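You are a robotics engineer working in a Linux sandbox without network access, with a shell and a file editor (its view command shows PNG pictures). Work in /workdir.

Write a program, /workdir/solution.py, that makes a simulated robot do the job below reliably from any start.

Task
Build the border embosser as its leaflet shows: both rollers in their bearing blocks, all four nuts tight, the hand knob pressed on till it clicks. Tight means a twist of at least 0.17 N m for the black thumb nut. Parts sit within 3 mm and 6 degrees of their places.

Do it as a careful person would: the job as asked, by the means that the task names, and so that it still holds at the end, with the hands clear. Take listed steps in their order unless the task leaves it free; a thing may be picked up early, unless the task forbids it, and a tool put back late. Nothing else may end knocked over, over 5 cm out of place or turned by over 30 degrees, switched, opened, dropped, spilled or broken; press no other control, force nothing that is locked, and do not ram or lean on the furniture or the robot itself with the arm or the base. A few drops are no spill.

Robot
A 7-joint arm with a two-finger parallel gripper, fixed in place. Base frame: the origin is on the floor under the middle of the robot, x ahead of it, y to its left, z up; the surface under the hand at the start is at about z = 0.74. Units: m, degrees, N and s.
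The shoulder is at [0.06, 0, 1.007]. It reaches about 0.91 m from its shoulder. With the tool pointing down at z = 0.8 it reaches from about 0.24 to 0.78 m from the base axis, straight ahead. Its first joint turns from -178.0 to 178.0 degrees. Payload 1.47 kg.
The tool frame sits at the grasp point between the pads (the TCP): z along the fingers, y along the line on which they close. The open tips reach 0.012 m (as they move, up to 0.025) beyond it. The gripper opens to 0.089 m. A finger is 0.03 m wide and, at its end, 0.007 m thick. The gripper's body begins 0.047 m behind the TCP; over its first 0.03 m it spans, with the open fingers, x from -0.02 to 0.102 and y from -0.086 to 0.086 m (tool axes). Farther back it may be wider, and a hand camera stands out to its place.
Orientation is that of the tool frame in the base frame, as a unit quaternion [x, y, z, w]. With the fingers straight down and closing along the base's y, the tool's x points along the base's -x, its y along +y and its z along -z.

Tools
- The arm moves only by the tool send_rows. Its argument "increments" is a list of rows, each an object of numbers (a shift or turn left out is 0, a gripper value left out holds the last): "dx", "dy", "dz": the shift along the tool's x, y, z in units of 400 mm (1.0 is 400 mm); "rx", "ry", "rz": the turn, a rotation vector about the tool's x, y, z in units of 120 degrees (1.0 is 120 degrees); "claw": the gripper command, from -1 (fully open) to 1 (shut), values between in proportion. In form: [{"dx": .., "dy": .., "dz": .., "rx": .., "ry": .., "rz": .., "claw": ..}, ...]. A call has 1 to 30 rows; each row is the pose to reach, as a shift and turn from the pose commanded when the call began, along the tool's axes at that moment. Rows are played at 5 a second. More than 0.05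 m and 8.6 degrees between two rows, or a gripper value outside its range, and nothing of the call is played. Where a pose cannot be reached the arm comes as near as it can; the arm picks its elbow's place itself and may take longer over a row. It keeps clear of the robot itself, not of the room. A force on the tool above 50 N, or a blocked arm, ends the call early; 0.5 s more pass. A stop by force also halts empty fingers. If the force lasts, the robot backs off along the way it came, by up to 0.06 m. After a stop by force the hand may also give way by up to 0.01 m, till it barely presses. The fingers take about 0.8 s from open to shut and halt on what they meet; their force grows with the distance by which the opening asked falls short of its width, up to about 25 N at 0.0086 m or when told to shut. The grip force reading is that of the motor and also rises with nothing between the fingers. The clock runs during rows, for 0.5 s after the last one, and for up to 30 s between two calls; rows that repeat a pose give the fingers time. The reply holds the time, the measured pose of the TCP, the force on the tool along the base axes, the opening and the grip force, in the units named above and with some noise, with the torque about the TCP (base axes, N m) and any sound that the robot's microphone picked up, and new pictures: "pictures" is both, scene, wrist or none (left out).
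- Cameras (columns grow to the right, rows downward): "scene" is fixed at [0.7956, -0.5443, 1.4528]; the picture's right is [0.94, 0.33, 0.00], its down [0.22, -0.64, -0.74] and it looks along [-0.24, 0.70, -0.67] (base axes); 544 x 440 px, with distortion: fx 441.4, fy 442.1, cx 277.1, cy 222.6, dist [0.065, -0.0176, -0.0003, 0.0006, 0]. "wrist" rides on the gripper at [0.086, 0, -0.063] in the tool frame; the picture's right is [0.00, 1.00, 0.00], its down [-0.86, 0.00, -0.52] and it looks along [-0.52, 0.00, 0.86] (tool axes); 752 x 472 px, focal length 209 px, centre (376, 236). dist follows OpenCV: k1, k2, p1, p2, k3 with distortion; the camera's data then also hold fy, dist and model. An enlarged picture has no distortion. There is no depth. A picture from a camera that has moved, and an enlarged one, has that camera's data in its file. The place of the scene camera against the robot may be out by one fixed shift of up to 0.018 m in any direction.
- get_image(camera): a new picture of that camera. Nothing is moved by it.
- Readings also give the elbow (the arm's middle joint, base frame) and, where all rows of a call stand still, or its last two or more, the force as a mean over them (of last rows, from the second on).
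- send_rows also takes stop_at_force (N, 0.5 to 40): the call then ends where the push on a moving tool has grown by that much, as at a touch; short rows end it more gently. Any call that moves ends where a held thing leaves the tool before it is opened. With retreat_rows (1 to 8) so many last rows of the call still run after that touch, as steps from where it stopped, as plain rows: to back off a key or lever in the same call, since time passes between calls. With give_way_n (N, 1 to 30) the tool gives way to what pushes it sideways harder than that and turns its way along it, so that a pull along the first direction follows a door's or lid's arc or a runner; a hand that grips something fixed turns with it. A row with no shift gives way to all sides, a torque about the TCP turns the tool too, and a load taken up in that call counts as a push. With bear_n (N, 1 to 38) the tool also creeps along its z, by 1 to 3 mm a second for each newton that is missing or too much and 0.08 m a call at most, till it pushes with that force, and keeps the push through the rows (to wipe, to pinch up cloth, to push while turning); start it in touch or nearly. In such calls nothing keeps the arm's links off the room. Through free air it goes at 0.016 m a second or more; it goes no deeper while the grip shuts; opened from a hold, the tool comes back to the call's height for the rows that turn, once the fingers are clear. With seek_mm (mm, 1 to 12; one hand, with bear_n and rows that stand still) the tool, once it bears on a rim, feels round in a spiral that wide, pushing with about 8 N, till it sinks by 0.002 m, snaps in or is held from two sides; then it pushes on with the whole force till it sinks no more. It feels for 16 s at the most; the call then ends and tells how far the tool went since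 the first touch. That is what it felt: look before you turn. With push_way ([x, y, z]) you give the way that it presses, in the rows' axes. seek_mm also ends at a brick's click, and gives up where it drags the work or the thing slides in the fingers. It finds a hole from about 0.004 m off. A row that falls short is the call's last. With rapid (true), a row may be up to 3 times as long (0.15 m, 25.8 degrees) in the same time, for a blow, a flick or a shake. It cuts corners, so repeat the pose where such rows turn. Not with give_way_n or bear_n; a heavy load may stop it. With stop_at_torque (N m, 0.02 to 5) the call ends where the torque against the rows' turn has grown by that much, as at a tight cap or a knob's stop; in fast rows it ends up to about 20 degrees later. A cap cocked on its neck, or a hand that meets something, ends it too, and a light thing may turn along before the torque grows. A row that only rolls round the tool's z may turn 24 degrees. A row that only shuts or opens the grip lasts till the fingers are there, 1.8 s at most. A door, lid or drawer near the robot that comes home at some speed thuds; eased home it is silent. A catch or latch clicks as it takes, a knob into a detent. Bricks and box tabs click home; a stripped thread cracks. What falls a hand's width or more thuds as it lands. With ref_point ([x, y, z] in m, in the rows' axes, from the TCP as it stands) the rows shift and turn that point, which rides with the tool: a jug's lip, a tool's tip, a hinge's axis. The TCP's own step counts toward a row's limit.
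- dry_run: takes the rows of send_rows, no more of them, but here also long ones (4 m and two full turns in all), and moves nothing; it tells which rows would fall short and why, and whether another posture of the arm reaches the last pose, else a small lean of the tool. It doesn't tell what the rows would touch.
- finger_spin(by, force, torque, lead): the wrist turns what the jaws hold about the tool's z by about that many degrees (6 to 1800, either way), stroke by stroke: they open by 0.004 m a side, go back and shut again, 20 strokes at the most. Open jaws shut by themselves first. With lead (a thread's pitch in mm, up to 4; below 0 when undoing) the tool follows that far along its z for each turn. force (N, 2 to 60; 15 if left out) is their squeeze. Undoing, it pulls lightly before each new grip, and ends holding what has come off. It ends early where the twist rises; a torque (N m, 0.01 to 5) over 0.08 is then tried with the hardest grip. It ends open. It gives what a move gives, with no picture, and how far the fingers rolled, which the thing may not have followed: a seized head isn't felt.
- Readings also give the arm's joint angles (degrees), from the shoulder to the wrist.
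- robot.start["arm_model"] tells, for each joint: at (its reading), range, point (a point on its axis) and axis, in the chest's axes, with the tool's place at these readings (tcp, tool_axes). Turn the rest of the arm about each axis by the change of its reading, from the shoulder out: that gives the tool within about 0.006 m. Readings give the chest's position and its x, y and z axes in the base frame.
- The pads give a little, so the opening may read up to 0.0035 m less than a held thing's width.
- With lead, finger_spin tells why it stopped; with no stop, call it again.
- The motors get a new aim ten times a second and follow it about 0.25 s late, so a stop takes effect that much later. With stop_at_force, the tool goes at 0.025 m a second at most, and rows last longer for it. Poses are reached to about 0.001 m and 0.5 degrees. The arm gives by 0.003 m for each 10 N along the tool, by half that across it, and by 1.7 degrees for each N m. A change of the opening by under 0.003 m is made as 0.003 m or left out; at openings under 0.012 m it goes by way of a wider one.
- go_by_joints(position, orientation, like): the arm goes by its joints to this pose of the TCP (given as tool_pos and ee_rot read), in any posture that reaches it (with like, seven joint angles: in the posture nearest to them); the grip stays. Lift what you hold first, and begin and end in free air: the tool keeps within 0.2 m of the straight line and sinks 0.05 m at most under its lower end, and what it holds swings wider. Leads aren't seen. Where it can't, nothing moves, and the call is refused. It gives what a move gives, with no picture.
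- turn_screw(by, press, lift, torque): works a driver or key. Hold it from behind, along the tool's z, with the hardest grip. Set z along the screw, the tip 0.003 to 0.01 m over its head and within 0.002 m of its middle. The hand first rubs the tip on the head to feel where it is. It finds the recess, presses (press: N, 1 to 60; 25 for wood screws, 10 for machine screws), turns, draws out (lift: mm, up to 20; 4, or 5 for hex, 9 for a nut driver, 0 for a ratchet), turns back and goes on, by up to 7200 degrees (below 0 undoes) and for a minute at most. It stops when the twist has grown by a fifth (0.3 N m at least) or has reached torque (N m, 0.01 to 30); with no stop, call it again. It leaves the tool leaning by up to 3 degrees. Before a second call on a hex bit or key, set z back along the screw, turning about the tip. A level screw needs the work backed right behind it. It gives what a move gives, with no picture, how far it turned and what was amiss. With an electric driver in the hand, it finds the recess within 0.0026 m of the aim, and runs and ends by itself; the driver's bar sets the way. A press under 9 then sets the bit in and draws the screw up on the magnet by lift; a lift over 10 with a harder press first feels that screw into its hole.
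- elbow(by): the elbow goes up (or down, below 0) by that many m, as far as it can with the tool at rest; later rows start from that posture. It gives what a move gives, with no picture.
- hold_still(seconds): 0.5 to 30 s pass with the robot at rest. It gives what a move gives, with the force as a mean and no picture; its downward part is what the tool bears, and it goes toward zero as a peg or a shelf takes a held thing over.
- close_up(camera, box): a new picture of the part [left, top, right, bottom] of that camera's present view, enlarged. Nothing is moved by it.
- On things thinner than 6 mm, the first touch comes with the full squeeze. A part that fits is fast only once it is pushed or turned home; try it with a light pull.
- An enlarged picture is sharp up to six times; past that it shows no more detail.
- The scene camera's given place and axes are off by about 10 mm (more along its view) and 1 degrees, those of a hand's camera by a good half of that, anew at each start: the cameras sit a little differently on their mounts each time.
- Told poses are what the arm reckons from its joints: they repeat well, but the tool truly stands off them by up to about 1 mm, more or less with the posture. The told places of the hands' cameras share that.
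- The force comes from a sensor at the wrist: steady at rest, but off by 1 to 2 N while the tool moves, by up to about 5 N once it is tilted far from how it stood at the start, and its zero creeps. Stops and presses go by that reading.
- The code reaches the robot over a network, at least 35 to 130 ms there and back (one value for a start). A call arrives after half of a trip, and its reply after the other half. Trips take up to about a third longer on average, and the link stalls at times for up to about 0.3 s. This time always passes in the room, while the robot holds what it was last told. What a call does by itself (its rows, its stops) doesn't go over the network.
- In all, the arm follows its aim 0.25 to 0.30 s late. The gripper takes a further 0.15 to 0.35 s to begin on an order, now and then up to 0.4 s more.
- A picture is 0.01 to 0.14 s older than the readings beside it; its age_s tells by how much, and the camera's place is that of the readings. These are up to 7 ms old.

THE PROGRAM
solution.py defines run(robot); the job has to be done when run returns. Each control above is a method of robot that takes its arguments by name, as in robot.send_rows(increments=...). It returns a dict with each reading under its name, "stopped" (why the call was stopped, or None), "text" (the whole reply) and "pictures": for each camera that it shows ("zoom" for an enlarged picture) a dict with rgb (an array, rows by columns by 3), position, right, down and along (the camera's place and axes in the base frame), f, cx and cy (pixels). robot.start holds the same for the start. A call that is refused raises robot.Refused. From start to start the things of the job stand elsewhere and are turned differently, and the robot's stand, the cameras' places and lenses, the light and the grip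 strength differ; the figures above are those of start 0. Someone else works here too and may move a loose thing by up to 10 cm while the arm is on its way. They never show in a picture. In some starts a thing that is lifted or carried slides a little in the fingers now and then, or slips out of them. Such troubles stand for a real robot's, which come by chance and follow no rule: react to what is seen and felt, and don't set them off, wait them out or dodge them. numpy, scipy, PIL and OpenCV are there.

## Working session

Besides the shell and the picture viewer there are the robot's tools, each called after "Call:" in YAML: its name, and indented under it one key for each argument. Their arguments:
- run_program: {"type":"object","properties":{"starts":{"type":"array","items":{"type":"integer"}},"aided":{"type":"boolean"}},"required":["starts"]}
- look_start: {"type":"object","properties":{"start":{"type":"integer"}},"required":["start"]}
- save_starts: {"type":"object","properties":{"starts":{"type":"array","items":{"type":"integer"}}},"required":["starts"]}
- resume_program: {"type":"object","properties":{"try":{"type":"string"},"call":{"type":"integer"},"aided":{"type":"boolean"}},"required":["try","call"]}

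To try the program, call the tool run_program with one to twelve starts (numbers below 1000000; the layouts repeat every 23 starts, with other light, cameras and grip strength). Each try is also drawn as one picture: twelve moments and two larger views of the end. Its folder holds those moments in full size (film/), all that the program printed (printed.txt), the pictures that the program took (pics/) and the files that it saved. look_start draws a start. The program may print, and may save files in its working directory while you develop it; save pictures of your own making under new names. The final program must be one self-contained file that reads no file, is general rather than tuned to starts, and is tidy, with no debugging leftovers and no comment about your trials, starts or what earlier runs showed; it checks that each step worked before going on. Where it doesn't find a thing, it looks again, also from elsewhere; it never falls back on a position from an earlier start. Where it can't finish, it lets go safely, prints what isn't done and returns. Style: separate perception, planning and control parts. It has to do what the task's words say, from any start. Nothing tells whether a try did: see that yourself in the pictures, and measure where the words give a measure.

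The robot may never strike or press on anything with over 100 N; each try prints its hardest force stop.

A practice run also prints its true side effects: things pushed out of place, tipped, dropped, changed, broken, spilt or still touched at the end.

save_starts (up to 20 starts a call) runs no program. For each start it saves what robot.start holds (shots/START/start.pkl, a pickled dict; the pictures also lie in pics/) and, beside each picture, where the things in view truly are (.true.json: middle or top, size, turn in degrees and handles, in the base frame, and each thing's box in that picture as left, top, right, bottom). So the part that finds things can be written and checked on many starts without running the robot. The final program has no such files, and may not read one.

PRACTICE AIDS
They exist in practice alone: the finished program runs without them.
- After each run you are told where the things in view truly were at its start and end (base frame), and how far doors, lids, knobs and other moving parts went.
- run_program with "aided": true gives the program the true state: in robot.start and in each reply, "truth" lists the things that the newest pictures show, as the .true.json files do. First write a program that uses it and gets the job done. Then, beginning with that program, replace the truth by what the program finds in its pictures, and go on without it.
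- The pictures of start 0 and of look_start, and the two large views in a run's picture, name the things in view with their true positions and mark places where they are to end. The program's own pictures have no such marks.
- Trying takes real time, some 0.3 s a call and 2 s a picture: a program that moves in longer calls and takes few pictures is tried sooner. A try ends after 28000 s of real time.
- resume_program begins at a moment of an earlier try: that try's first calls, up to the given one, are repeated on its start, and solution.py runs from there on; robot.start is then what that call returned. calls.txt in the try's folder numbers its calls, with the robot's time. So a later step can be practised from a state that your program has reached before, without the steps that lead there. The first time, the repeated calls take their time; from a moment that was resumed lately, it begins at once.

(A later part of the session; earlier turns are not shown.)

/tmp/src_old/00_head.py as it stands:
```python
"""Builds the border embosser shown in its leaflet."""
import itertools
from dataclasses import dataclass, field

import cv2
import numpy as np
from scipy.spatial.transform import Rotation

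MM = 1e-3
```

```bash
cd /workdir; ls; ls runs | tail; ls runs/012_start5; wc -l src/*.py; cat runs/012_start5/trace.txt | tail -150
```

```text
dev
pics
runs
shots
solution.py
src
start0
view
011_start10
011_start11
011_start3
011_start4
011_start5
011_start6
011_start7
011_start8
011_start9
012_start5
calls.txt
film
film.png
log.pkl
pics
printed.txt
solution.py
states.pkl
trace.txt
   13 src/00_head.py
  243 src/10_geometry.py
  210 src/20_parts.py
  151 src/30_edges.py
  134 src/32_search.py
   80 src/34_calibration.py
  110 src/36_finder.py
   79 src/40_bench.py
  104 src/50_kinematics.py
   61 src/55_planning.py
  105 src/57_grasping.py
   96 src/70_arm.py
   77 src/72_pilot.py
  182 src/74_scout.py
  161 src/76_fitter.py
   96 src/90_job.py
 1902 total
  71    149    look_again ('0.82', '[-0.5 -0.9  2.2] [-0.   0.   0.4]')
  75    156    held w 29.3 [ 0.6 -0.2 -1.5]
  78    160       base [-0.4 -0.  -0.2] [-0.  0. -0.] 0.70 z 760.0
  78    160    in hand [-0.4  0.2  0.7] [0.  0.7 0. ] [-0.2  0.2  0.7] 0.80
  85    172       stop: stopped in row 3: the force on the tool changed by as much as was asked; the commanded pose now lies on the ro | heard None F [0.5 0.3 0.4] w 0.0293
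  86    174    inserted [-0.4  0.4 -0.6] [-0.  -0.2 -0.1] [0.71 0.3  0.32] [ 81.8  34.2 -49.7 114.   35.7  48.2  57. ]
  91    178       base [-0.  -0.1  0.1] [-0.   0.1  0. ] 0.73 z 760.1
  91    178    seat ('0.84', '[ 0.4 -0.   1. ] [ 0.  -0.2  0.1]')
  91    178 STEP 3 feed plate
  91    178    take [  -4. -185.   -8.] cost 22 lean 0/0 roll -87/-10 [ 0. 28. 27.]
  91    178    elbow [ 89.9  22.4 -60.6 108.4  22.6  62.   65.4]
  94    187    look_again ('0.72', '[-0.1 -0.5  1.1] [-0.  0.  0.]')
  98    194    held w 60.0 [ 0.2  0.  -0.2]
  98    194    elbow [ 80.   -6.3 -54.5 156.1 -10.8  27.9 -79.2]
 102    199       base [ 0.4 -0.   0.2] [-0.  0. -0.] 0.75 z 760.3
 102    199    in hand [ 0.4  0.6 -0.1] [ 0.1 -0.4  0.2] [0.3 0.7 0.1] 0.78
 109    210       stop: stopped in row 2: the force on the tool changed by as much as was asked; the commanded pose now lies on the ro | heard None F [ 0.7 -0.1  0.6] w 0.06
 110    211    inserted [-0.1 -0.1 -0.2] [ 0.  -0.1  0.2] [ 0.62 -0.09  0.62] [ 77.7  12.8 -42.9 131.8  13.7  39.2 -20.2]
 115    216       base [-0.1  0.  -0.1] [-0. -0.  0.] 0.57 z 760.2
 115    216    seat ('0.83', '[ 0.2  0.1 -0.1] [-0.6  0.2  0.1]')
 115    216 STEP 4 white bearing block
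 115    216    take [-272.   38.    1.] cost 1 lean 0/0 roll 19/-2 [ 0.  0. 44.]
 117    220    look_again ('0.89', '[-0.5  0.5  1.7] [ 0.  0. -0.]')
 121    226    held w 16.0 [ 0.2 -0.2 -0.2]
 124    229       base [ 0.  -0.6 -0.2] [-0.  -0.2  0.1] 0.68 z 760.0
 124    229    in hand [-0.3  0.3 -0.1] [ 0.3 -0.1  0.3] [-0.4  0.2 -0.1] 0.90
 131    240    inserted [ 0.  -0.5  1.1] [-0.1  0.1  0.3] [-0.5 -0.7  3.7] [ 77.3  23.4 -36.3 116.2  18.1  45.9 -15. ]
 136    245       base [ 0.2  0.3 -0.1] [-0.  -0.  -0.1] 0.64 z 759.8
 136    245    seat ('0.88', '[-0.1  0.7  1.4] [0.2 0.4 0.4]')
 136    245 STEP 5 white bearing block
 136    245    take [-272.  -72.    2.] cost 2 lean 0/0 roll 24/-15 [ 0.  0. 44.]
 138    248    look_again ('0.90', '[-0.4 -0.5  1.9] [ 0. -0. -0.]')
 142    255    held w 16.0 [ 0.  -0.4  0.1]
 145    258       base [-0.3  0.   0.2] [-0.1  0.2 -0.1] 0.71 z 760.0
 145    258    in hand [-1.   0.2  1.1] [-0.3  0.3  0.2] [-0.8  0.4  1.1] 0.90
 150    268    inserted [-0.1 -0.2  0.7] [-0.2 -0.1 -0. ] [ 0.5 -1.1  3.4] [ 65.9  28.2 -39.8 110.7  23.7  49.8 -31.4]
 155    272       base [ 0.  -0.2  0.1] [-0.  -0.1 -0. ] 0.65 z 760.1
 155    272    seat ('0.88', '[-0.1  0.5  1.1] [0.4 0.1 0. ]')
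 155    272 STEP 6 gold roller
 155    272    take [269. -22.  -2.] cost 6 lean 0/0 roll 56/81 [ 0.  0. 17.]
 157    277    look_again ('0.75', '[-0.7 -0.9  2.2] [-0.   0.   0.1]')
 161    284    held w 29.3 [ 0.  -0.5 -2. ]
 161    284    elbow [ 48.9  49.2 -49.6  93.3  42.7  58.3  30.8]
 165    289       base [ 0.3  0.5 -0.5] [ 0.2 -0.4 -0.1] 0.69 z 759.6
 165    289    in hand [ 0.7  0.4 -0. ] [0.  0.3 0.1] [ 0.8  0.4 -0.1] 0.80
 170    298    inserted [-0.2  0.3  1.2] [0.5 0.2 0. ] [ 1.4 -0.5  1.9] [ 49.6  20.1 -14.  115.4   6.9  44.8  76.8]
 175    303       base [ 0.2 -0.1  0.1] [-0. -0.  0.] 0.67 z 759.7
 175    303    seat ('0.81', '[-0.5  0.3  0.7] [ 0.   0.6 -0. ]')
 175    303 STEP 7 blue bearing block
 175    303    take [-197.   38.   -4.] cost 9 lean 0/1 roll 12/-2 [ 0.  0. 29.]
 177    308    look_again ('0.91', '[-0.9  1.   1.2] [ 0.   0.  -0.2]')
 181    315    held w 16.0 [ 0.2 -0.4  0.1]
 184    317       base [-0.7 -0.6 -0.2] [-0.2  0.3  0.2] 0.67 z 759.5
 184    317    in hand [-0.7  0.2  0.1] [0.3 0.3 0.1] [-0.6  0.   0.1] 0.91
 189    325    inserted [-0.2 -0.2 12.1] [ 0.   0.1 -0. ] [0.7 0.2 0.1] [ 43.1  16.8   0.1 114.7  -0.9  48.9  -1.2]
 194    329       base [0.4 0.2 0.2] [ 0.1 -0.  -0.1] 0.63 z 759.7
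 194    329    seat ('0.77', '[-0.1  0.6  1.1] [ 0.6  1.5 -0.1]')
 194    329 STEP 8 blue bearing block
 194    329    take [-155. -146.   -6.] cost 10 lean 0/0 roll 32/-15 [ 0.  0. 29.]
 196    332    look_again ('0.89', '[-0.6  0.1  1.3] [ 0.  -0.  -0.2]')
 200    340    held w 16.0 [ 0.5 -0.2  0. ]
 203    343       base [-0.   0.3  0.1] [ 0.  -0.1 -0.2] 0.72 z 759.9
 203    343    in hand [ 0.2  0.5 -0. ] [ 0.5 -0.1  0.1] [ 0.2  0.3 -0. ] 0.89
 210    353    inserted [ 0.1 -0.6 13. ] [0.  0.1 0.4] [ 0.8 -0.2  0. ] [ 38.4  19.2  -8.7 111.4   2.6  49.3 -16.7]
 215    357       base [0.1 0.6 0.4] [0.1 0.1 0.2] 0.64 z 760.2
 215    357    seat ('0.90', '[-0.4 -0.2  0.4] [ 0.7  0.4 -0.1]')
 215    357 STEP 9 spacer
 215    357    take [ 353. -114.  -10.] cost 0 lean 0/0 roll 5/-2 [ 0.  0. 28.]
 217    362    look_again ('0.95', '[-0.8  0.2  1.4] [ 0.  0. -0.]')
 221    369    held w 15.2 [ 0.  -0.4  0.3]
 224    373       base [-0.9 -1.1 -0. ] [-0.3  0.2 -0.1] 0.64 z 760.2
 224    373    in hand [ 0.2 -0.  -0.8] [-0.2  0.4  0. ] [ 0.4  0.  -0.8] 0.96
 229    380    inserted [-0.3  0.1  0.5] [ 0.2 -0.   0.1] [0.4 0.6 0.4] [ 48.8  11.9  -6.2 121.1   1.5  47.8  -3.1]
 234    384       base [ 0.7  0.3 -0.5] [ 0.2 -0.3  0.1] 0.60 z 759.7
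 234    384    seat ('0.90', '[ 0.  -0.   0.9] [-0.  0. -0.]')
 234    384 STEP 10 spacer
 234    384    take [ 233. -146.  -10.] cost 0 lean 0/0 roll -5/1 [ 0.  0. 28.]
 236    389    look_again ('0.95', '[-0.4 -0.3  1.8] [ 0.  0. -0.]')
 240    396    held w 15.6 [ 0.5 -0.5  0.1]
 243    399       base [0.4 0.8 0.6] [0.2 0.1 0.2] 0.68 z 760.4
 243    399    in hand [-0.1  0.7 -0.2] [-0.1  0.3  0. ] [ 0.   0.7 -0.2] 0.96
 250    409    inserted [ 0.5 -0.1 -0.2] [-0.1  0.   0.2] [ 0.2 -0.5  0.3] [ 41.4  24.6 -12.  103.3   5.9  52.9  -3.5]
 255    413       base [0.  0.5 0.2] [-0.  -0.1 -0.1] 0.69 z 760.5
 255    413    seat ('0.78', '[-0.1  0.1 -0.7] [ 0.2  0.5 -0. ]')
 255    413 STEP 11 spacer
 255    413    take [ 330. -183.  -11.] cost 1 lean 0/0 roll 6/-2 [ 0.  0. 28.]
 257    418    look_again ('0.96', '[-0.3  0.3  1.9] [ 0.  0. -0.]')
 261    425    held w 14.4 [ 0.4 -0.1  0. ]
 264    429       base [-0.6 -0.7 -0.4] [ 0.   0.1 -0. ] 0.59 z 760.1
 264    429    in hand [-0.2  0.5  0.4] [-0.   0.4  0. ] [-0.   0.5  0.4] 0.96
 269    436    inserted [-0.1  0.6  0.4] [-0.1  0.4 -0. ] [ 0.1 -0.5  2.6] [ 48.1  20.9  -5.5 108.4   2.3  50.7  -3.4]
 274    441       base [ 0.4 -0.5 -0.3] [-0.1 -0.1 -0. ] 0.61 z 759.8
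 274    441    seat ('0.86', '[0.2 0.4 1.2] [-0.1  0.1  0. ]')
 274    441 STEP 12 spacer
 274    441    take [ 434. -158.  -18.] cost 12 lean 4/10 roll 27/-1 [-3.  0. 31.]
 276    446    look_again ('0.96', '[-2.3  2.5  4.3] [10.7  9.5  0. ]')
 278    449    look_again ('0.96', '[ 0.1  0.2 -0.2] [ 0.  0. -0.]')
 282    456    held w 14.4 [ 0.3 -0.3  0. ]
 285    460       base [-0.6  0.1  0.3] [-0.1  0.3 -0.1] 0.64 z 760.0
 285    460    in hand [-0.3  0.1 -0.5] [-0.3  0.1 -0. ] [-0.2  0.2 -0.5] 0.95
 292    470    inserted [-0.7 -0.1  0.3] [ 0.2  0.4 -0. ] [0.3 0.1 1.5] [ 35.   14.7  -6.2 117.4   2.2  47.8  -2.2]
 297    474       base [-0.1  0.1  0. ] [ 0.1  0.1 -0. ] 0.66 z 760.1
 297    474    seat ('0.87', '[ 0.  -0.1  0.1] [-0.2  0.  -0. ]')
 297    474 STEP 13 bridge
 297    474    take [-271. -178.    1.] cost 6 lean 0/0 roll -60/81 [ 0.  0. 28.]
 299    479    look_again ('0.89', '[-0.2  0.5  1. ] [-0.  -0.  -0.1]')
 303    486    held w 23.9 [ 0.3 -0.3 -1.3]
 307    494       base [ 0.7 -0.1  0.4] [ 0.  -0.2  0. ] 0.73 z 760.5
 307    494    in hand [0.  0.3 0.1] [-0.1 -0.2  0.1] [-0.   0.3  0.1] 0.78
 314    504    inserted [ 0.  -0.1 -0.2] [-0.1 -0.1 -0.3] [0.1 0.1 1. ] [ 45.4  16.   -9.6 113.    2.7  51.2  79.9]
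 319    508       base [-0.1  0.1 -0.4] [-0.  -0.2 -0. ] 0.68 z 760.0
 319    508    seat ('0.83', '[ 0.4 -0.2 -0.2] [ 0.1  0.6 -0.4]')
 319    508 STEP 14 thumb nut
 319    508    take [ 166. -163.   -9.] cost 1 lean 0/1 roll -2/13 [ 0.  0. 28.]
 321    511    look_again ('0.90', '[ 0.3 -0.   1.8] [ 0.  0. -0.]')
 325    518    held w 24.3 [0.3 0.4 0.1]
 328    521       base [-0.6 -0.5 -0.2] [-0.2  0.4  0. ] 0.66 z 759.9
 328    521    in hand [-0.6  0.   0.3] [-0.4  1.2  0. ] [-0.1  0.2  0.3] 0.91
 335    530       stop: stopped in row 2: the force on the tool changed by as much as was asked; the commanded pose now lies on the ro | heard None F [0.5 0.3 0.7] w 0.0239
 336    531    inserted [ 0.  -0.2  6.7] [-0.1 -0.1  0.1] [0.59 0.17 0.54] [ 41.9   9.9   0.7 118.3   0.6  53.2  12.3]
 342    535       base [ 2.   4.2 -5.3] [ -0.3  -1.8 179.9] 0.23 z 754.5
 342    535    seat None
 342    535 !! carry_out Setback the thumb nut is not on its seat
 342    535 STEP 14 thumb nut
 346    541    take [-280.  176.    0.] cost 1 lean 0/1 roll 3/1 [ 0.  0. 28.]
 348    554    look_again ('0.91', '[ 0.1 -0.   0.6] [0. 0. 0.]')
 352    561    held w 24.3 [0.3 0.1 0.6]
 356    564       base [-3.2 -2.4  1.5] [ 1.8 -1.5 -0.2] 0.32 z 756.0
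 356    564    in hand [-0.3 -0.2  0.1] [-1.6  1.2 -0. ] [0.1 0.3 0.1] 0.92
 360    567       base [-10.6  -0.2   4.4] [1.5 1.5 0.1] 0.41 z 760.2
 360    567    in hand [-0.3 -0.  -0.1] [-0.1  0.1 -0. ] [-0.2  0.  -0.1] 0.92
 364    570       base [ 6.5 -0.1 -0.5] [ 0.9 -0.   0.6] 0.42 z 759.7
 364    570    in hand [-0.2 -0.   0.3] [-0.1 -0.   0. ] [-0.2  0.   0.3] 0.92
 370    578    inserted [0.1 0.3 6.5] [ 0.2 -0.  -0.1] [0.6 0.2 0.4] [37.7 28.5 -9.6 91.6  5.5 64.7 -3.7]
 371    580       stop: None | heard thud F [0.65 0.26 0.42] w 0.0325
 376    582       base [ 8.4  1.  -6.5] [-3.7 -0.4 -0.3] 0.37 z 753.2
 376    582    seat None
 376    582 !! carry_out Setback the thumb nut is not on its seat
 376    582 STEP 14 thumb nut
 380    588 !! carry_out Setback the thumb nut cannot be taken as it lies
 380    588 STEP 14 thumb nut
 380    588 !! carry_out Setback the thumb nut cannot be taken as it lies
 380    588 STEP 14 thumb nut
 380    588 !! carry_out Setback the thumb nut cannot be taken as it lies
 380    588 STEP 14 thumb nut
 380    588 !! carry_out Setback the thumb nut cannot be taken as it lies
 380    588 STEP 14 thumb nut
 380    588 !! carry_out Setback the thumb nut cannot be taken as it lies
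 380    588 STEP 14 thumb nut
 380    588 !! carry_out Setback the thumb nut cannot be taken as it lies
```

```bash
cd /workdir; cat src/00_head.py src/10_geometry.py src/20_parts.py
```

```text
"""Builds the border embosser shown in its leaflet."""
import functools
import itertools
from dataclasses import dataclass, field

import cv2
import numpy as np
from scipy.optimize import least_squares
from scipy.sparse.csgraph import connected_components
from scipy.spatial import KDTree
from scipy.spatial.transform import Rotation

MM = 1e-3
# ======================================================================================
# Geometry: poses are 4 x 4 matrices, lengths are metres, angles are degrees
# ======================================================================================
X, Y, Z = np.eye(3)


def unit(v):
    return v / (np.linalg.norm(v, axis=-1, keepdims=True) + 1e-12)


def pose(rotation=np.eye(3), position=(0, 0, 0)):
    T = np.eye(4)
    T[:3, :3], T[:3, 3] = rotation, position
    return T


def shift(*vector):
    return pose(position=np.ravel(vector))


def shift_mm(x, y, z):
    return shift(x * MM, y * MM, z * MM)


def turn(axis, degrees, about=None):
    T = pose(Rotation.from_rotvec(unit(np.asarray(axis, float)) * degrees, degrees=True).as_matrix())
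    return T if about is None else shift(about) @ T @ shift(-about)


def twist(step):
    """The pose for a small step: a shift, then a rotation vector in radians."""
    return pose(Rotation.from_rotvec(step[3:]).as_matrix(), step[:3])


def untwist(T):
    return np.r_[T[:3, 3], Rotation.from_matrix(T[:3, :3]).as_rotvec()]


def inv(T):
    return pose(T[:3, :3].T, -T[:3, :3].T @ T[:3, 3])


def carry(T, points):
    return np.asarray(points) @ T[:3, :3].T + T[:3, 3]


def angle_between(a, b):
    return np.degrees(np.arccos(np.clip(unit(a) @ unit(b), -1, 1)))


def heading(v):
    return np.degrees(np.arctan2(v[..., 1], v[..., 0]))


def wrap(degrees):
    return (degrees + 180) % 360 - 180


def swing(a, b, about=None):
    """The smallest rotation that brings direction a onto direction b."""
    axis = np.cross(a, b)
    if np.linalg.norm(axis) < 1e-9:
        axis = np.cross(a, X if abs(unit(a)[0]) < 0.9 else Y)
    return turn(axis, angle_between(a, b), about)


def gap(A, B):
    """Distance and angle between two poses."""
    step = untwist(inv(A) @ B)
    return np.linalg.norm(step[:3]), np.degrees(np.linalg.norm(step[3:]))


def mean_rotation(poses):
    return Rotation.from_matrix([T[:3, :3] for T in poses]).mean().as_matrix()


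def line_samples(a, b, spacing):
    count = max(2, int(np.linalg.norm(b - a) / spacing + 0.37))
    points = a + np.outer((np.arange(count) + 0.5) / count, b - a)
    return points, np.tile(unit(b - a), (count, 1))


def lattice(low, high, spacing):
    """Evenly spread points that fill the range from low to high, its ends included."""
    axes = [np.linspace(a, b, int(np.ceil((b - a) / spacing)) + 1) for a, b in zip(low, high)]
    return np.stack(np.meshgrid(*axes, indexing='ij'), -1).reshape(-1, len(axes))


class Box:
    """A box along the axes of its part, given by its extents in millimetres."""

    def __init__(self, x, y, z, painted=True):
        self.low, self.high = np.sort(np.array([x, y, z], float) * MM, axis=1).T
        self.painted = painted

    def distance(self, points):
        out = np.maximum(self.low - points, points - self.high)
        return np.linalg.norm(np.maximum(out, 0), axis=-1) + np.minimum(out.max(-1), 0)

    def span(self, origin, rays, grow=0.0):
        """Where the rays from origin enter and leave the solid; they miss it where enter > leave."""
        rays = np.where(np.abs(rays) < 1e-12, 1e-12, rays)
        a, b = (self.low - grow - origin) / rays, (self.high + grow - origin) / rays
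        return np.minimum(a, b).max(-1), np.maximum(a, b).min(-1)

    def corners(self):
        return np.array(list(itertools.product(*zip(self.low, self.high))))

    def skin(self, spacing):
        points = lattice(self.low, self.high, spacing)
        return points[self.distance(points) > -1e-6]

    def edges(self, spacing):
        c = self.corners()
        return [line_samples(c[i], c[i + bit], spacing) for bit in (1, 2, 4) for i in range(8) if not i & bit]

    def outline(self, eye, spacing):
        return []


class Rod:
    """A cylinder along one axis of its part (0, 1 or 2), given in millimetres."""

    def __init__(self, axis, ends, diameter, at=(0, 0), painted=True):
        self.axis, self.across = axis, [k for k in range(3) if k != axis]
        self.ends, self.radius, self.at = np.sort(ends) * MM, diameter * MM / 2, np.array(at) * MM
        self.painted = painted
        self.low, self.high = self.point(self.ends[0], -self.radius), self.point(self.ends[1], self.radius)

    def point(self, along, offset):
        offset = self.at + offset
        points = np.empty(offset.shape[:-1] + (3,))
        points[..., self.axis], points[..., self.across] = along, offset
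        return points

    def distance(self, points):
        along = points[..., self.axis]
        a = np.maximum(self.ends[0] - along, along - self.ends[1])
        r = np.linalg.norm(points[..., self.across] - self.at, axis=-1) - self.radius
        return np.hypot(np.maximum(a, 0), np.maximum(r, 0)) + np.minimum(np.maximum(a, r), 0)

    def span(self, origin, rays, grow=0.0):
        o, d = origin[self.across] - self.at, rays[..., self.across]
        dd, od = (d * d).sum(-1) + 1e-18, d @ o
        disc = od ** 2 - dd * (o @ o - (self.radius + grow) ** 2)
        root = np.sqrt(np.maximum(disc, 0))
        along = np.where(np.abs(rays[..., self.axis]) < 1e-12, 1e-12, rays[..., self.axis])
        a, b = (self.ends[0] - grow - origin[self.axis]) / along, (self.ends[1] + grow - origin[self.axis]) / along
        enter = np.maximum((-od - root) / dd, np.minimum(a, b))
        leave = np.minimum((-od + root) / dd, np.maximum(a, b))
        return enter, np.where(disc > 0, leave, -np.inf)

    def corners(self):
        return np.vstack([self.rim(end, self.radius / 4)[0] for end in self.ends])

    def skin(self, spacing):
        ring = self.rim(0, spacing)[0][:, self.across] - self.at
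        side = [self.point(along, ring) for along in lattice(self.ends[:1], self.ends[1:], spacing)[:, 0]]
        return np.vstack(side + [self.point(end, ring[::2] * 0.55) for end in self.ends])

    def rim(self, along, spacing):
        count = max(20, int(2 * np.pi * self.radius / spacing + 0.37))
        a = (np.arange(count) + 0.5) * 2 * np.pi / count
        tangents = np.zeros((count, 3))
        tangents[:, self.across] = np.c_[-np.sin(a), np.cos(a)]
        return self.point(along, self.radius * np.c_[np.cos(a), np.sin(a)]), tangents

    def edges(self, spacing):
        return [self.rim(end, spacing) for end in self.ends]

    def side_line(self, offset, spacing):
        return line_samples(self.point(self.ends[0], offset), self.point(self.ends[1], offset), spacing)

    def outline(self, eye, spacing):
        """The two lines along which the round side turns away from the eye."""
        to_eye = eye[self.across] - self.at
        cos = self.radius / np.linalg.norm(to_eye)
        if cos >= 1:
            return []
        u = unit(to_eye)
        sideways = np.sqrt(1 - cos ** 2) * np.array([-u[1], u[0]])
        return [self.side_line(self.radius * (cos * u + s * sideways), spacing) for s in (-1, 1)]


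class Shape:
    """A union of solids less its bores, with the edges that a camera can find on it (to within rough mm)."""

    def __init__(self, solids, bores=(), extra_edges=(), spacing=2.0, rough=0.12):
        self.solids, self.bores, self.spacing, self.rough = list(solids), list(bores), spacing * MM, rough * MM
        self.corners = np.vstack([s.corners() for s in self.solids])
        self.low, self.high = self.corners.min(0), self.corners.max(0)
        self.centre, self.radius = (self.low + self.high) / 2, np.linalg.norm(self.high - self.low) / 2
        curves = [c for s in self.solids for c in s.edges(self.spacing)]
        curves += [c for b in self.bores for c in b.edges(self.spacing / 2)] + list(extra_edges)
        points, tangents = (np.vstack(c) for c in zip(*curves))
        keep = self.is_crease(points, tangents)
        self.edge_points, self.edge_tangents = points[keep], tangents[keep]

    def skin(self):
        """Points all over the surface, close enough that no finger fits between them."""
        points = np.vstack([s.skin(5 * MM) for s in self.solids])
        return points[self.distance(points) > -0.3 * MM]

    def distance(self, points):
        """Signed distance to the solids, with the bores counted as filled."""
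        return np.min([s.distance(points) for s in self.solids], axis=0)

    def contains(self, points):
        inside = self.distance(points) < 0
        for bore in self.bores:
            inside &= bore.distance(points) > 0
        return inside

    def is_crease(self, points, tangents):
        """Which points lie on a ridge, or in a corner that is more than the step standing for a chamfer."""
        u = unit(np.cross(tangents, [0.31, 0.53, 0.79]))
        v = np.cross(tangents, u)
        ring = np.array([np.cos(a) * u + np.sin(a) * v for a in np.arange(16) * np.pi / 8])
        near, far = (self.contains(points + radius * MM * ring).sum(0) for radius in (0.2, 2.2))
        return (near > 1) & (near < 7) | (near > 9) & (near < 15) & (far > 8)

    def first_hit(self, eye, rays, grow=0.0):
        """How far along each ray the shape is met (inf: never), and whether it is painted there."""
        holes = [b.span(eye, rays, 0.05 * MM - grow) for b in self.bores]
        hits = []
        for solid in self.solids:
            enter, leave = solid.span(eye, rays, grow)
            for hole_enter, hole_leave in holes:
                enter = np.where((hole_enter <= enter) & (enter < hole_leave), hole_leave, enter)
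            hits.append(np.where((enter < leave) & (leave > 0), enter, np.inf))
        return np.min(hits, axis=0), np.array([s.painted for s in self.solids])[np.argmin(hits, axis=0)]

    def hides(self, eye, points, grow):
        return self.first_hit(eye, points - eye, grow)[0] < 1

    def contour(self, eye):
        """Points and directions of all edges that show from the eye (in the shape's frame)."""
        lines = [c for s in self.solids for c in s.outline(eye, self.spacing)]
        points = np.vstack([self.edge_points] + [p for p, _ in lines])
        tangents = np.vstack([self.edge_tangents] + [t for _, t in lines])
        shows = ~self.hides(eye, points, -0.12 * MM)
        return points[shows], tangents[shows]
# ======================================================================================
# The kit, in millimetres. The base's frame has its origin on the plate, amid the four
# posts, with x along the rollers towards the knob, y towards the back and z up.
# ======================================================================================
SIDES = (-1, 1)
POST_X, POST_Y, POST_TOP = 60.0, 28.0, 104.0
PIN_X, PIN_Y, PILLAR_TOP, PIN_TOP = 40.0, -43.0, 35.0, 44.8
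POSTS = [(-POST_X, -POST_Y), (POST_X, POST_Y), (-POST_X, POST_Y), (POST_X, -POST_Y)]
PLATE_THICKNESS, MAT_THICKNESS, REST_HEIGHT = 14.0, 6.0, 8.0
BLACK_HEIGHT, WHITE_HEIGHT, BLUE_HEIGHT, SPACER_HEIGHT = 24.0, 31.0, 16.0, 14.0
BRIDGE_FOOT, BRIDGE_HEIGHT, NUT_HEIGHT = 7.0, 16.0, 15.0
WHITE_LEVEL, BLUE_LEVEL, SPACER_LEVEL, BRIDGE_LEVEL, NUT_LEVEL = np.cumsum(
    [BLACK_HEIGHT, WHITE_HEIGHT, BLUE_HEIGHT, SPACER_HEIGHT, BRIDGE_FOOT])
AXLE_PLAY, SHORT_SHAFT, LONG_SHAFT, KNOB_BORE, KNOB_LENGTH = 0.5, 68.8, 85.8, 16.0, 21.0
THREAD_PITCH, THREAD_TRAVEL = 1.0, 5.8


@dataclass(frozen=True, eq=False)
class Hold:
    """Where the pads can pinch a part: across which axis, how wide it is there, and around which point."""
    across: np.ndarray
    width: float
    point: np.ndarray
    cost: float = 0.0


def holds(across, width, points, cost=0.0):
    """Holds at the points, of which the first is the best balanced."""
    points = np.array(points, float)
    return [Hold(across, width * MM, p * MM, cost + 0.4 * np.linalg.norm(p - points[0])) for p in points]


@dataclass(eq=False)
class Kind:
    """A kind of part. rests are the directions in its frame that can point up, the usual ones first."""
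    name: str
    paint: str
    shape: Shape
    holds: list
    rests: list
    half_turns: list = field(default_factory=list)  # axes of the half turns that leave it looking the same
    axis: np.ndarray = None                         # it is round about this axis
    usual_rests: int = 1

    def flips(self):
        return [np.eye(4)] + [turn(axis, 180, self.shape.centre) for axis in self.half_turns]

    def equivalents(self, step):
        """All turns that leave the part looking the same; those about a round part's axis step degrees apart."""
        spins = [np.eye(4)] if self.axis is None else [turn(self.axis, a) for a in np.arange(0, 360, step)]
        return [flip @ spin for flip in self.flips() for spin in spins]

    def nearest(self, T, like):
        """The pose that puts the part where T does and is turned most nearly as like is."""
        options = [T @ flip for flip in self.flips()]
        if self.axis is not None:
            options = [pose((swing(like[:3, :3] @ self.axis, P[:3, :3] @ self.axis) @ like)[:3, :3], P[:3, 3])
                       for P in options]
        return min(options, key=lambda P: gap(P, like)[1])

    def apart(self, A, B):
        """By how much (distance of the middles, angle) two poses of the part differ."""
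        A = self.nearest(A, B)
        return np.linalg.norm(self.middle(A) - self.middle(B)), gap(A, B)[1]

    def middle(self, T):
        return carry(T, self.shape.centre)

    def bottom(self, T):
        return carry(T, self.shape.corners)[:, 2].min()

    def levelled(self, T):
        """The pose set straight on the nearest rest, unless that would move the part by more than a fit can err."""
        options = ((T @ E, up) for E in self.equivalents(2) for up in self.rests)
        P, up = max(options, key=lambda option: option[0][2, :3] @ option[1])
        level = swing(P[:3, :3] @ up, Z, self.middle(P)) @ P
        moved = np.abs(carry(level, self.shape.corners) - carry(P, self.shape.corners))[:, 2].max()
        return level if moved < 1.5 * MM else P

    def resting(self, up, yaw, place):
        """The pose with that direction up, the middle over the place and the underside at its height."""
        T = turn(Z, yaw) @ swing(up, Z) @ shift(-self.shape.centre)
        return shift(place[0], place[1], place[2] - self.bottom(T)) @ T


def base_kind():
    solids = [Box((-83.9, 83.9), (-82, 45), (-PLATE_THICKNESS - 0.3, 0))]
    for at in POSTS:
        solids += [Rod(2, (0, POST_TOP - 1.2), 5.85, at, False), Rod(2, (POST_TOP - 3, POST_TOP + 0.1), 3.95, at, False)]
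    for at in [(s * PIN_X, PIN_Y) for s in SIDES]:
        solids += [Rod(2, (0, PILLAR_TOP - 0.3), 13.7, at), Rod(2, (0, PIN_TOP - 1.3), 5.7, at, False),
                   Rod(2, (0, PIN_TOP), 3.95, at, False)]
    return Kind('base', 'teal', Shape(solids, spacing=3), [], [Z])


def block_kind(name, paint, height, notch_heights):
    ends = (0.2, height - 0.2)
    notches = [Rod(0, (-7.87, 7.87), 10.7, (0, np.clip(z, *ends))) for z in notch_heights]
    lips = [n.side_line(np.array([s * n.radius, 0]), 2 * MM) for n in notches for s in SIDES]
    holes = [Rod(2, ends, 7.25, (0, s * POST_Y)) for s in SIDES]
    shape = Shape([Box((-7.87, 7.87), (-38.85, 38.85), ends)], holes + notches, lips)
    pinches = holds(X, 16, [(0, y, height - 4) for y in (0, -14, 14, -28, 28)])
    pinches += holds(Y, 78, [(0, 0, height / 2), (0, 0, height - 6), (0, 0, 6)], cost=30)
    if len(notch_heights) == 2:
        return Kind(name, paint, shape, pinches, [Z, X], [Z, X, Y])
    return Kind(name, paint, shape, pinches, [Z, X, -Z], [Z])


def roller_kind(name, paint, body, far_end):
    shaft = [Rod(0, (1.1 - SHORT_SHAFT, far_end - 1.1), 9.87, painted=False),
             Rod(0, (-SHORT_SHAFT, far_end), 7.1, painted=False)]
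    pinches = holds(Y, 30, [(x, 0, 0) for x in (0, -14, 14)])
    return Kind(name, paint, Shape(body + shaft), pinches, [Z], [Z] if far_end == SHORT_SHAFT else [], X)


def feed_plate_kind():
    ribs = [Box((s * 26.2, s * 29.7), (-24.65, 24.65), (1, 13.6)) for s in SIDES]
    shape = Shape([Box((-48.85, 48.85), (-24.65, 24.65), (0.2, 3.8))] + ribs,
                  [Rod(2, (0.2, 3.8), 7.4, (s * PIN_X, 0)) for s in SIDES])
    pinches = holds(X, 60, [(0, y, 11) for y in (0, -20.5, 20.5)])
    return Kind('feed plate', 'silver', shape, pinches, [Z, -Z], [Z])


def bridge_kind():
    feet = [Box((s * 51, s * 68.85), (-38.85, 38.85), (0.3, BRIDGE_FOOT - 0.1)) for s in SIDES]
    shape = Shape([Box((-51.5, 51.5), (-12, 12), (1.5, BRIDGE_HEIGHT - 1.3))] + feet,
                  [Rod(2, (0.3, BRIDGE_FOOT - 0.1), 7.45, at) for at in POSTS])
    return Kind('bridge', 'white', shape, holds(Y, 24, [(x, 0, 11.5) for x in (0, -12, 12, -24, 24)]), [Z, -Z], [Z])


def spacer_kind():
    ends = (0.1, SPACER_HEIGHT - 0.05)
    shape = Shape([Rod(2, ends, 15.6)], [Rod(2, ends, 6.95)], spacing=1)
    return Kind('spacer', 'red', shape, holds(Y, 16, [(0, 0, 11), (0, 0, 7)]), [Z, X], [X], Z)


def nut_kind():
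    shape = Shape([Rod(2, (6.05, NUT_HEIGHT - 1.2), 24.6), Rod(2, (7, NUT_HEIGHT), 22.65), Rod(2, (0, 7), 14)],
                  [Rod(2, (0, NUT_HEIGHT), 6.5)], spacing=1, rough=0.25)
    on_rim_and_collar = unit(np.array([-6.05, 0, 5.3]))
    return Kind('thumb nut', 'black', shape, holds(Y, 25, [(0, 0, 11.5), (0, 0, 8.5)]), [Z, on_rim_and_collar, X, -Z],
                axis=Z, usual_rests=2)


def knob_kind():
    shape = Shape([Rod(0, (0.7, KNOB_LENGTH - 0.7), 45.6), Rod(0, (0, KNOB_LENGTH), 43.7)],
                  [Rod(0, (0, KNOB_BORE), 10.6)], spacing=1.5, rough=0.35)
    return Kind('hand knob', 'purple', shape, holds(Y, 46, [(KNOB_LENGTH / 2, 0, 0)]), [Z, X, -X], axis=X)


BASE = base_kind()
BLACK_BLOCK = block_kind('black bearing block', 'black', BLACK_HEIGHT, [BLACK_HEIGHT])
WHITE_BLOCK = block_kind('white bearing block', 'white', WHITE_HEIGHT, [0, WHITE_HEIGHT])
BLUE_BLOCK = block_kind('blue bearing block', 'blue', BLUE_HEIGHT, [0])
RUBBER_ROLLER = roller_kind('rubber roller', 'black', [Rod(0, (-49, 49), 29.85)], SHORT_SHAFT)
GOLD_ROLLER = roller_kind('gold roller', 'gold', [Rod(0, (-48.9, 48.9), 30), Rod(0, (-49.7, 49.7), 27.8)], LONG_SHAFT)
FEED_PLATE, BRIDGE, SPACER, NUT, KNOB = feed_plate_kind(), bridge_kind(), spacer_kind(), nut_kind(), knob_kind()


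@dataclass(frozen=True, eq=False)
class Step:
    """A part of the leaflet's list, with its seat in the base's frame and the way it moves to get there."""
    kind: Kind
    seat: np.ndarray
    entry: float            # how far before the seat it meets what guides it
    fall: float = 0.0       # how far it may slide home by itself, where the hand has no room to follow
    way: np.ndarray = field(default_factory=lambda: -Z)

    def short_of_seat(self, T):
        """How far a part at T, in the base's frame, still has to go."""
        return (self.kind.middle(self.seat) - self.kind.middle(T)) @ self.way


def leaflet_steps():
    def onto_posts(kind, places, level, fall):
        return [Step(kind, shift_mm(x, y, level), (POST_TOP - level) * MM, fall * MM) for x, y in places]

    def into_notches(kind, level):
        return [Step(kind, shift_mm(0, 0, level - AXLE_PLAY), 12 * MM)]

    ends = [(s * POST_X, 0) for s in SIDES]
    return (onto_posts(BLACK_BLOCK, ends, 0, 30) + into_notches(RUBBER_ROLLER, WHITE_LEVEL)
            + [Step(FEED_PLATE, shift_mm(0, PIN_Y, PILLAR_TOP), (PIN_TOP - PILLAR_TOP) * MM)]
            + onto_posts(WHITE_BLOCK, ends, WHITE_LEVEL, 20) + into_notches(GOLD_ROLLER, BLUE_LEVEL)
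            + onto_posts(BLUE_BLOCK, ends, BLUE_LEVEL, 20) + onto_posts(SPACER, POSTS, SPACER_LEVEL, 15)
            + onto_posts(BRIDGE, [(0, 0)], BRIDGE_LEVEL, 5) + onto_posts(NUT, POSTS, NUT_LEVEL, 6)
            + [Step(KNOB, shift_mm(LONG_SHAFT - KNOB_BORE, 0, BLUE_LEVEL - AXLE_PLAY), KNOB_BORE * MM, way=-X)])


STEPS = leaflet_steps()
FULL_OPENING = 0.0889


def fingertip_reach(opening):
    """How far the fingertips stand beyond the TCP; they swing on 55 mm links."""
    return np.sqrt((55 * MM) ** 2 - (opening / 2 - 9 * MM) ** 2) - 30 * MM


def finger_solids(opening):
    """The fingers and their links, in the tool frame."""
    half, tip = opening / 2 / MM, fingertip_reach(opening) / MM
    return [solid for s in SIDES for solid in (
        Box((-15, 15), (s * half, s * (half + 7.5)), (tip - 40, tip)),
        Box((-9, 9), (s * (half + 4), s * (half + 13)), (tip - 40, tip - 8)),
        Box((-15, 15), (s * (half + 3), s * (half + 19)), (tip - 54, tip - 36)),
        Box((-9, 9), (s * 12, s * (half + 36)), (-95, tip - 50)))]


PALM_SOLIDS = [Box((-20, 20), (-40, 40), (-77, -47)), Box((-40, 40), (-54, 54), (-260, -77))]
CAMERA_SOLIDS = [Box((20, 104), (-17, 17), (-110, -47)), Box((20, 70), (-17, 17), (-170, -110))]
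```

```bash
cd /workdir; cat src/70_arm.py src/72_pilot.py
```

```text
# ======================================================================================
# Control, part 1: the arm and its camera
# ======================================================================================
class Arm:
    """Moves the tool through poses in the base frame and keeps the latest readings."""
    ROW_TURN, MOST_ROWS = 8.0, 30
    DEAD_BAND = np.r_[[0.5 * MM] * 3, [np.radians(0.3)] * 3]

    def __init__(self, robot):
        self.robot, self.heard = robot, ''
        self.read(robot.start)

    def read(self, reply, aim=None):
        """Takes in a reply. Rows count from the commanded pose, so that is kept, and drawn towards the readings."""
        self.reply, self.stopped = reply, reply.get('stopped')
        self.pose = pose(Rotation.from_quat(reply['ee_rot']).as_matrix(), reply['tool_pos'])
        self.force = np.array(reply.get('mean force', reply['ft_force']))
        self.opening, self.joints = reply['grip_width'], np.array(reply['joint angles'])
        self.heard += str(reply.get('heard', ''))
        if aim is None or self.stopped:
            self.aim = self.pose
        else:
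            miss = untwist(inv(aim) @ self.pose)
            self.aim = aim @ twist(np.sign(miss) * np.maximum(0.3 * np.abs(miss), np.abs(miss) - self.DEAD_BAND))

    def play(self, path, opening=None, **options):
        """Plays the poses as rows, in as many calls as it takes. False if a call was stopped."""
        claw = {} if opening is None else {'claw': float(np.clip(1 - 2 * opening / FULL_OPENING, -1, 1))}
        origin, units = self.aim, np.r_[[0.4] * 3, [np.radians(120)] * 3]
        for first in range(0, len(path), self.MOST_ROWS):
            chunk = path[first:first + self.MOST_ROWS]
            rows = [dict(zip(('dx', 'dy', 'dz', 'rx', 'ry', 'rz'), map(float, untwist(inv(origin) @ T) / units)), **claw)
                    for T in chunk]
            origin = chunk[-1]
            self.read(self.robot.send_rows(increments=rows, **options), origin)
            if self.stopped:
                return False
        return True

    def glide(self, target, step=0.015, opening=None, **options):
        return self.play(straight(self.aim, target, step, self.ROW_TURN) + [target], opening, **options)

    def settle(self, target, within=0.45 * MM):
        """Goes to a target close by as exactly as the arm can."""
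        for _ in range(3):
            self.glide(target)
            distance, angle = gap(self.pose, target)
            if distance < within and angle < 0.4:
                return

    def probe(self, target, force, step=3 * MM):
        """Goes gently towards the target. False if it met something on the way."""
        return self.glide(target, step, stop_at_force=force)

    def set_fingers(self, opening):
        self.play([self.aim] * 3, opening)

    def raise_elbow(self):
        self.read(self.robot.elbow(by=0.3), self.aim)

    def spin(self, degrees, torque, lead):
        self.read(self.robot.finger_spin(by=degrees, force=15, torque=torque, lead=lead))

    def go_by_joints(self, target, joints):
        quaternion = Rotation.from_matrix(target[:3, :3]).as_quat()
        self.read(self.robot.go_by_joints(position=target[:3, 3].tolist(), orientation=quaternion.tolist(),
                                          like=joints.tolist()))


class Eyes:
    """The wrist camera, with what is known of how it sits on the hand."""

    def __init__(self, arm):
        self.arm = arm
        self.lens = View(arm.robot.start['pictures']['wrist'])
        self.mounting = Mounting(inv(arm.pose) @ self.lens.told)
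        self.white = white_point(self.lens)

    def _view(self, reply):
        hand = Shape(finger_solids(self.arm.opening) + PALM_SOLIDS[:1], spacing=50)
        view = View(next(iter(reply['pictures'].values())), self.arm.pose, [(hand, self.arm.pose)])
        view.white = self.white
        return self.mounting.correct(view)

    def wide(self):
        return self._view(self.arm.robot.get_image(camera='wrist'))

    def close(self, points, margin=8):
        """An enlarged picture that holds the points."""
        self.lens.camera = self.mounting.camera_at(self.arm.pose)
        pixels, size = self.lens.project(points), self.lens.size
        middle, half = (pixels.min(0) + pixels.max(0)) / 2, np.ptp(pixels, axis=0) / 2 + margin
        half = size / 2 * np.clip((2 * half / size).max(), 1 / 6, 1)
        middle = np.clip(middle, half, size - half)
        box = np.round(np.r_[middle - half, middle + half]).astype(int)
        return self._view(self.arm.robot.close_up(camera='wrist', box=box.tolist()))
# ======================================================================================
# Control, part 2: moving about the bench
# ======================================================================================
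class Setback(Exception):
    """Something went wrong that another try may put right. near is where to look for a part that went astray."""

    def __init__(self, message, near=None):
        super().__init__(message)
        self.near = near


class GiveUp(Exception):
    """The job cannot be finished."""


@dataclass
class Held:
    """A part in the fingers, with its pose in the tool frame."""
    grasp: Grasp
    pose: np.ndarray

    @property
    def kind(self):
        return self.grasp.kind


class Pilot:
    """Takes the hand, with what it holds, from place to place without touching anything."""

    def __init__(self, robot):
        self.arm = Arm(robot)
        self.eyes, self.kinematics = Eyes(self.arm), Kinematics(robot.start)
        self.bench, self.held = None, None

    @property
    def load(self):
        """The held part as it is placed now."""
        return Part(self.held.kind, self.arm.pose @ self.held.pose)

    def check_grip(self):
        if self.held and self.arm.stopped:
            self.arm.set_fingers(0)
        if self.held and self.arm.opening < self.held.grasp.width - 4.5 * MM:
            lost, self.held = self.load, None
            raise Setback(f'the {lost.kind.name} slipped out of the fingers', lost.middle)

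    def travel(self, target, opening=None):
        for _ in range(3):
            body = hand_body(max(self.arm.opening, opening or 0))
            if self.held:
                corners = carry(self.held.pose, self.held.kind.shape.corners)
                body = np.concatenate([body, [[corners.min(0), corners.max(0)]]])
            if abs(self.arm.joints[2]) > 45:
                self.arm.raise_elbow()
            route = plan_route(self.kinematics, self.bench.obstacles(), body, self.arm.aim, target)
            unhindered = self.arm.play(route, opening)
            self.check_grip()
            if unhindered and np.all(np.less(gap(self.arm.pose, target), (4 * MM, 2))):
                return
            self.go_round(target)
        raise Setback('the arm did not get to where it was sent')

    def go_round(self, target):
        """Rises well clear and gets over the target by the joints, which also unwinds a strained posture."""
        height = self.bench.table_level + 0.3
        self.arm.glide(shift(0, 0, max(0.0, height - self.arm.pose[2, 3])) @ self.arm.pose, 0.025)
        over = shift(0, 0, max(0.0, height - target[2, 3])) @ target
        if self.kinematics.reaches(over) and self.bench.obstacles().shortfall(hand_body(FULL_OPENING), over, 0.05) <= 0:
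            self.arm.go_by_joints(over, self.kinematics.solve(over))
        self.check_grip()

    def go_to_see(self, eye, facing=None):
        """Brings the camera to about that place, looking down. False if it cannot get near."""
        target = plan_vantage(self.kinematics, self.bench.obstacles(), self.eyes.mounting.told, eye, facing)
        if target is not None:
            self.travel(target, FULL_OPENING)
        return target is not None
```

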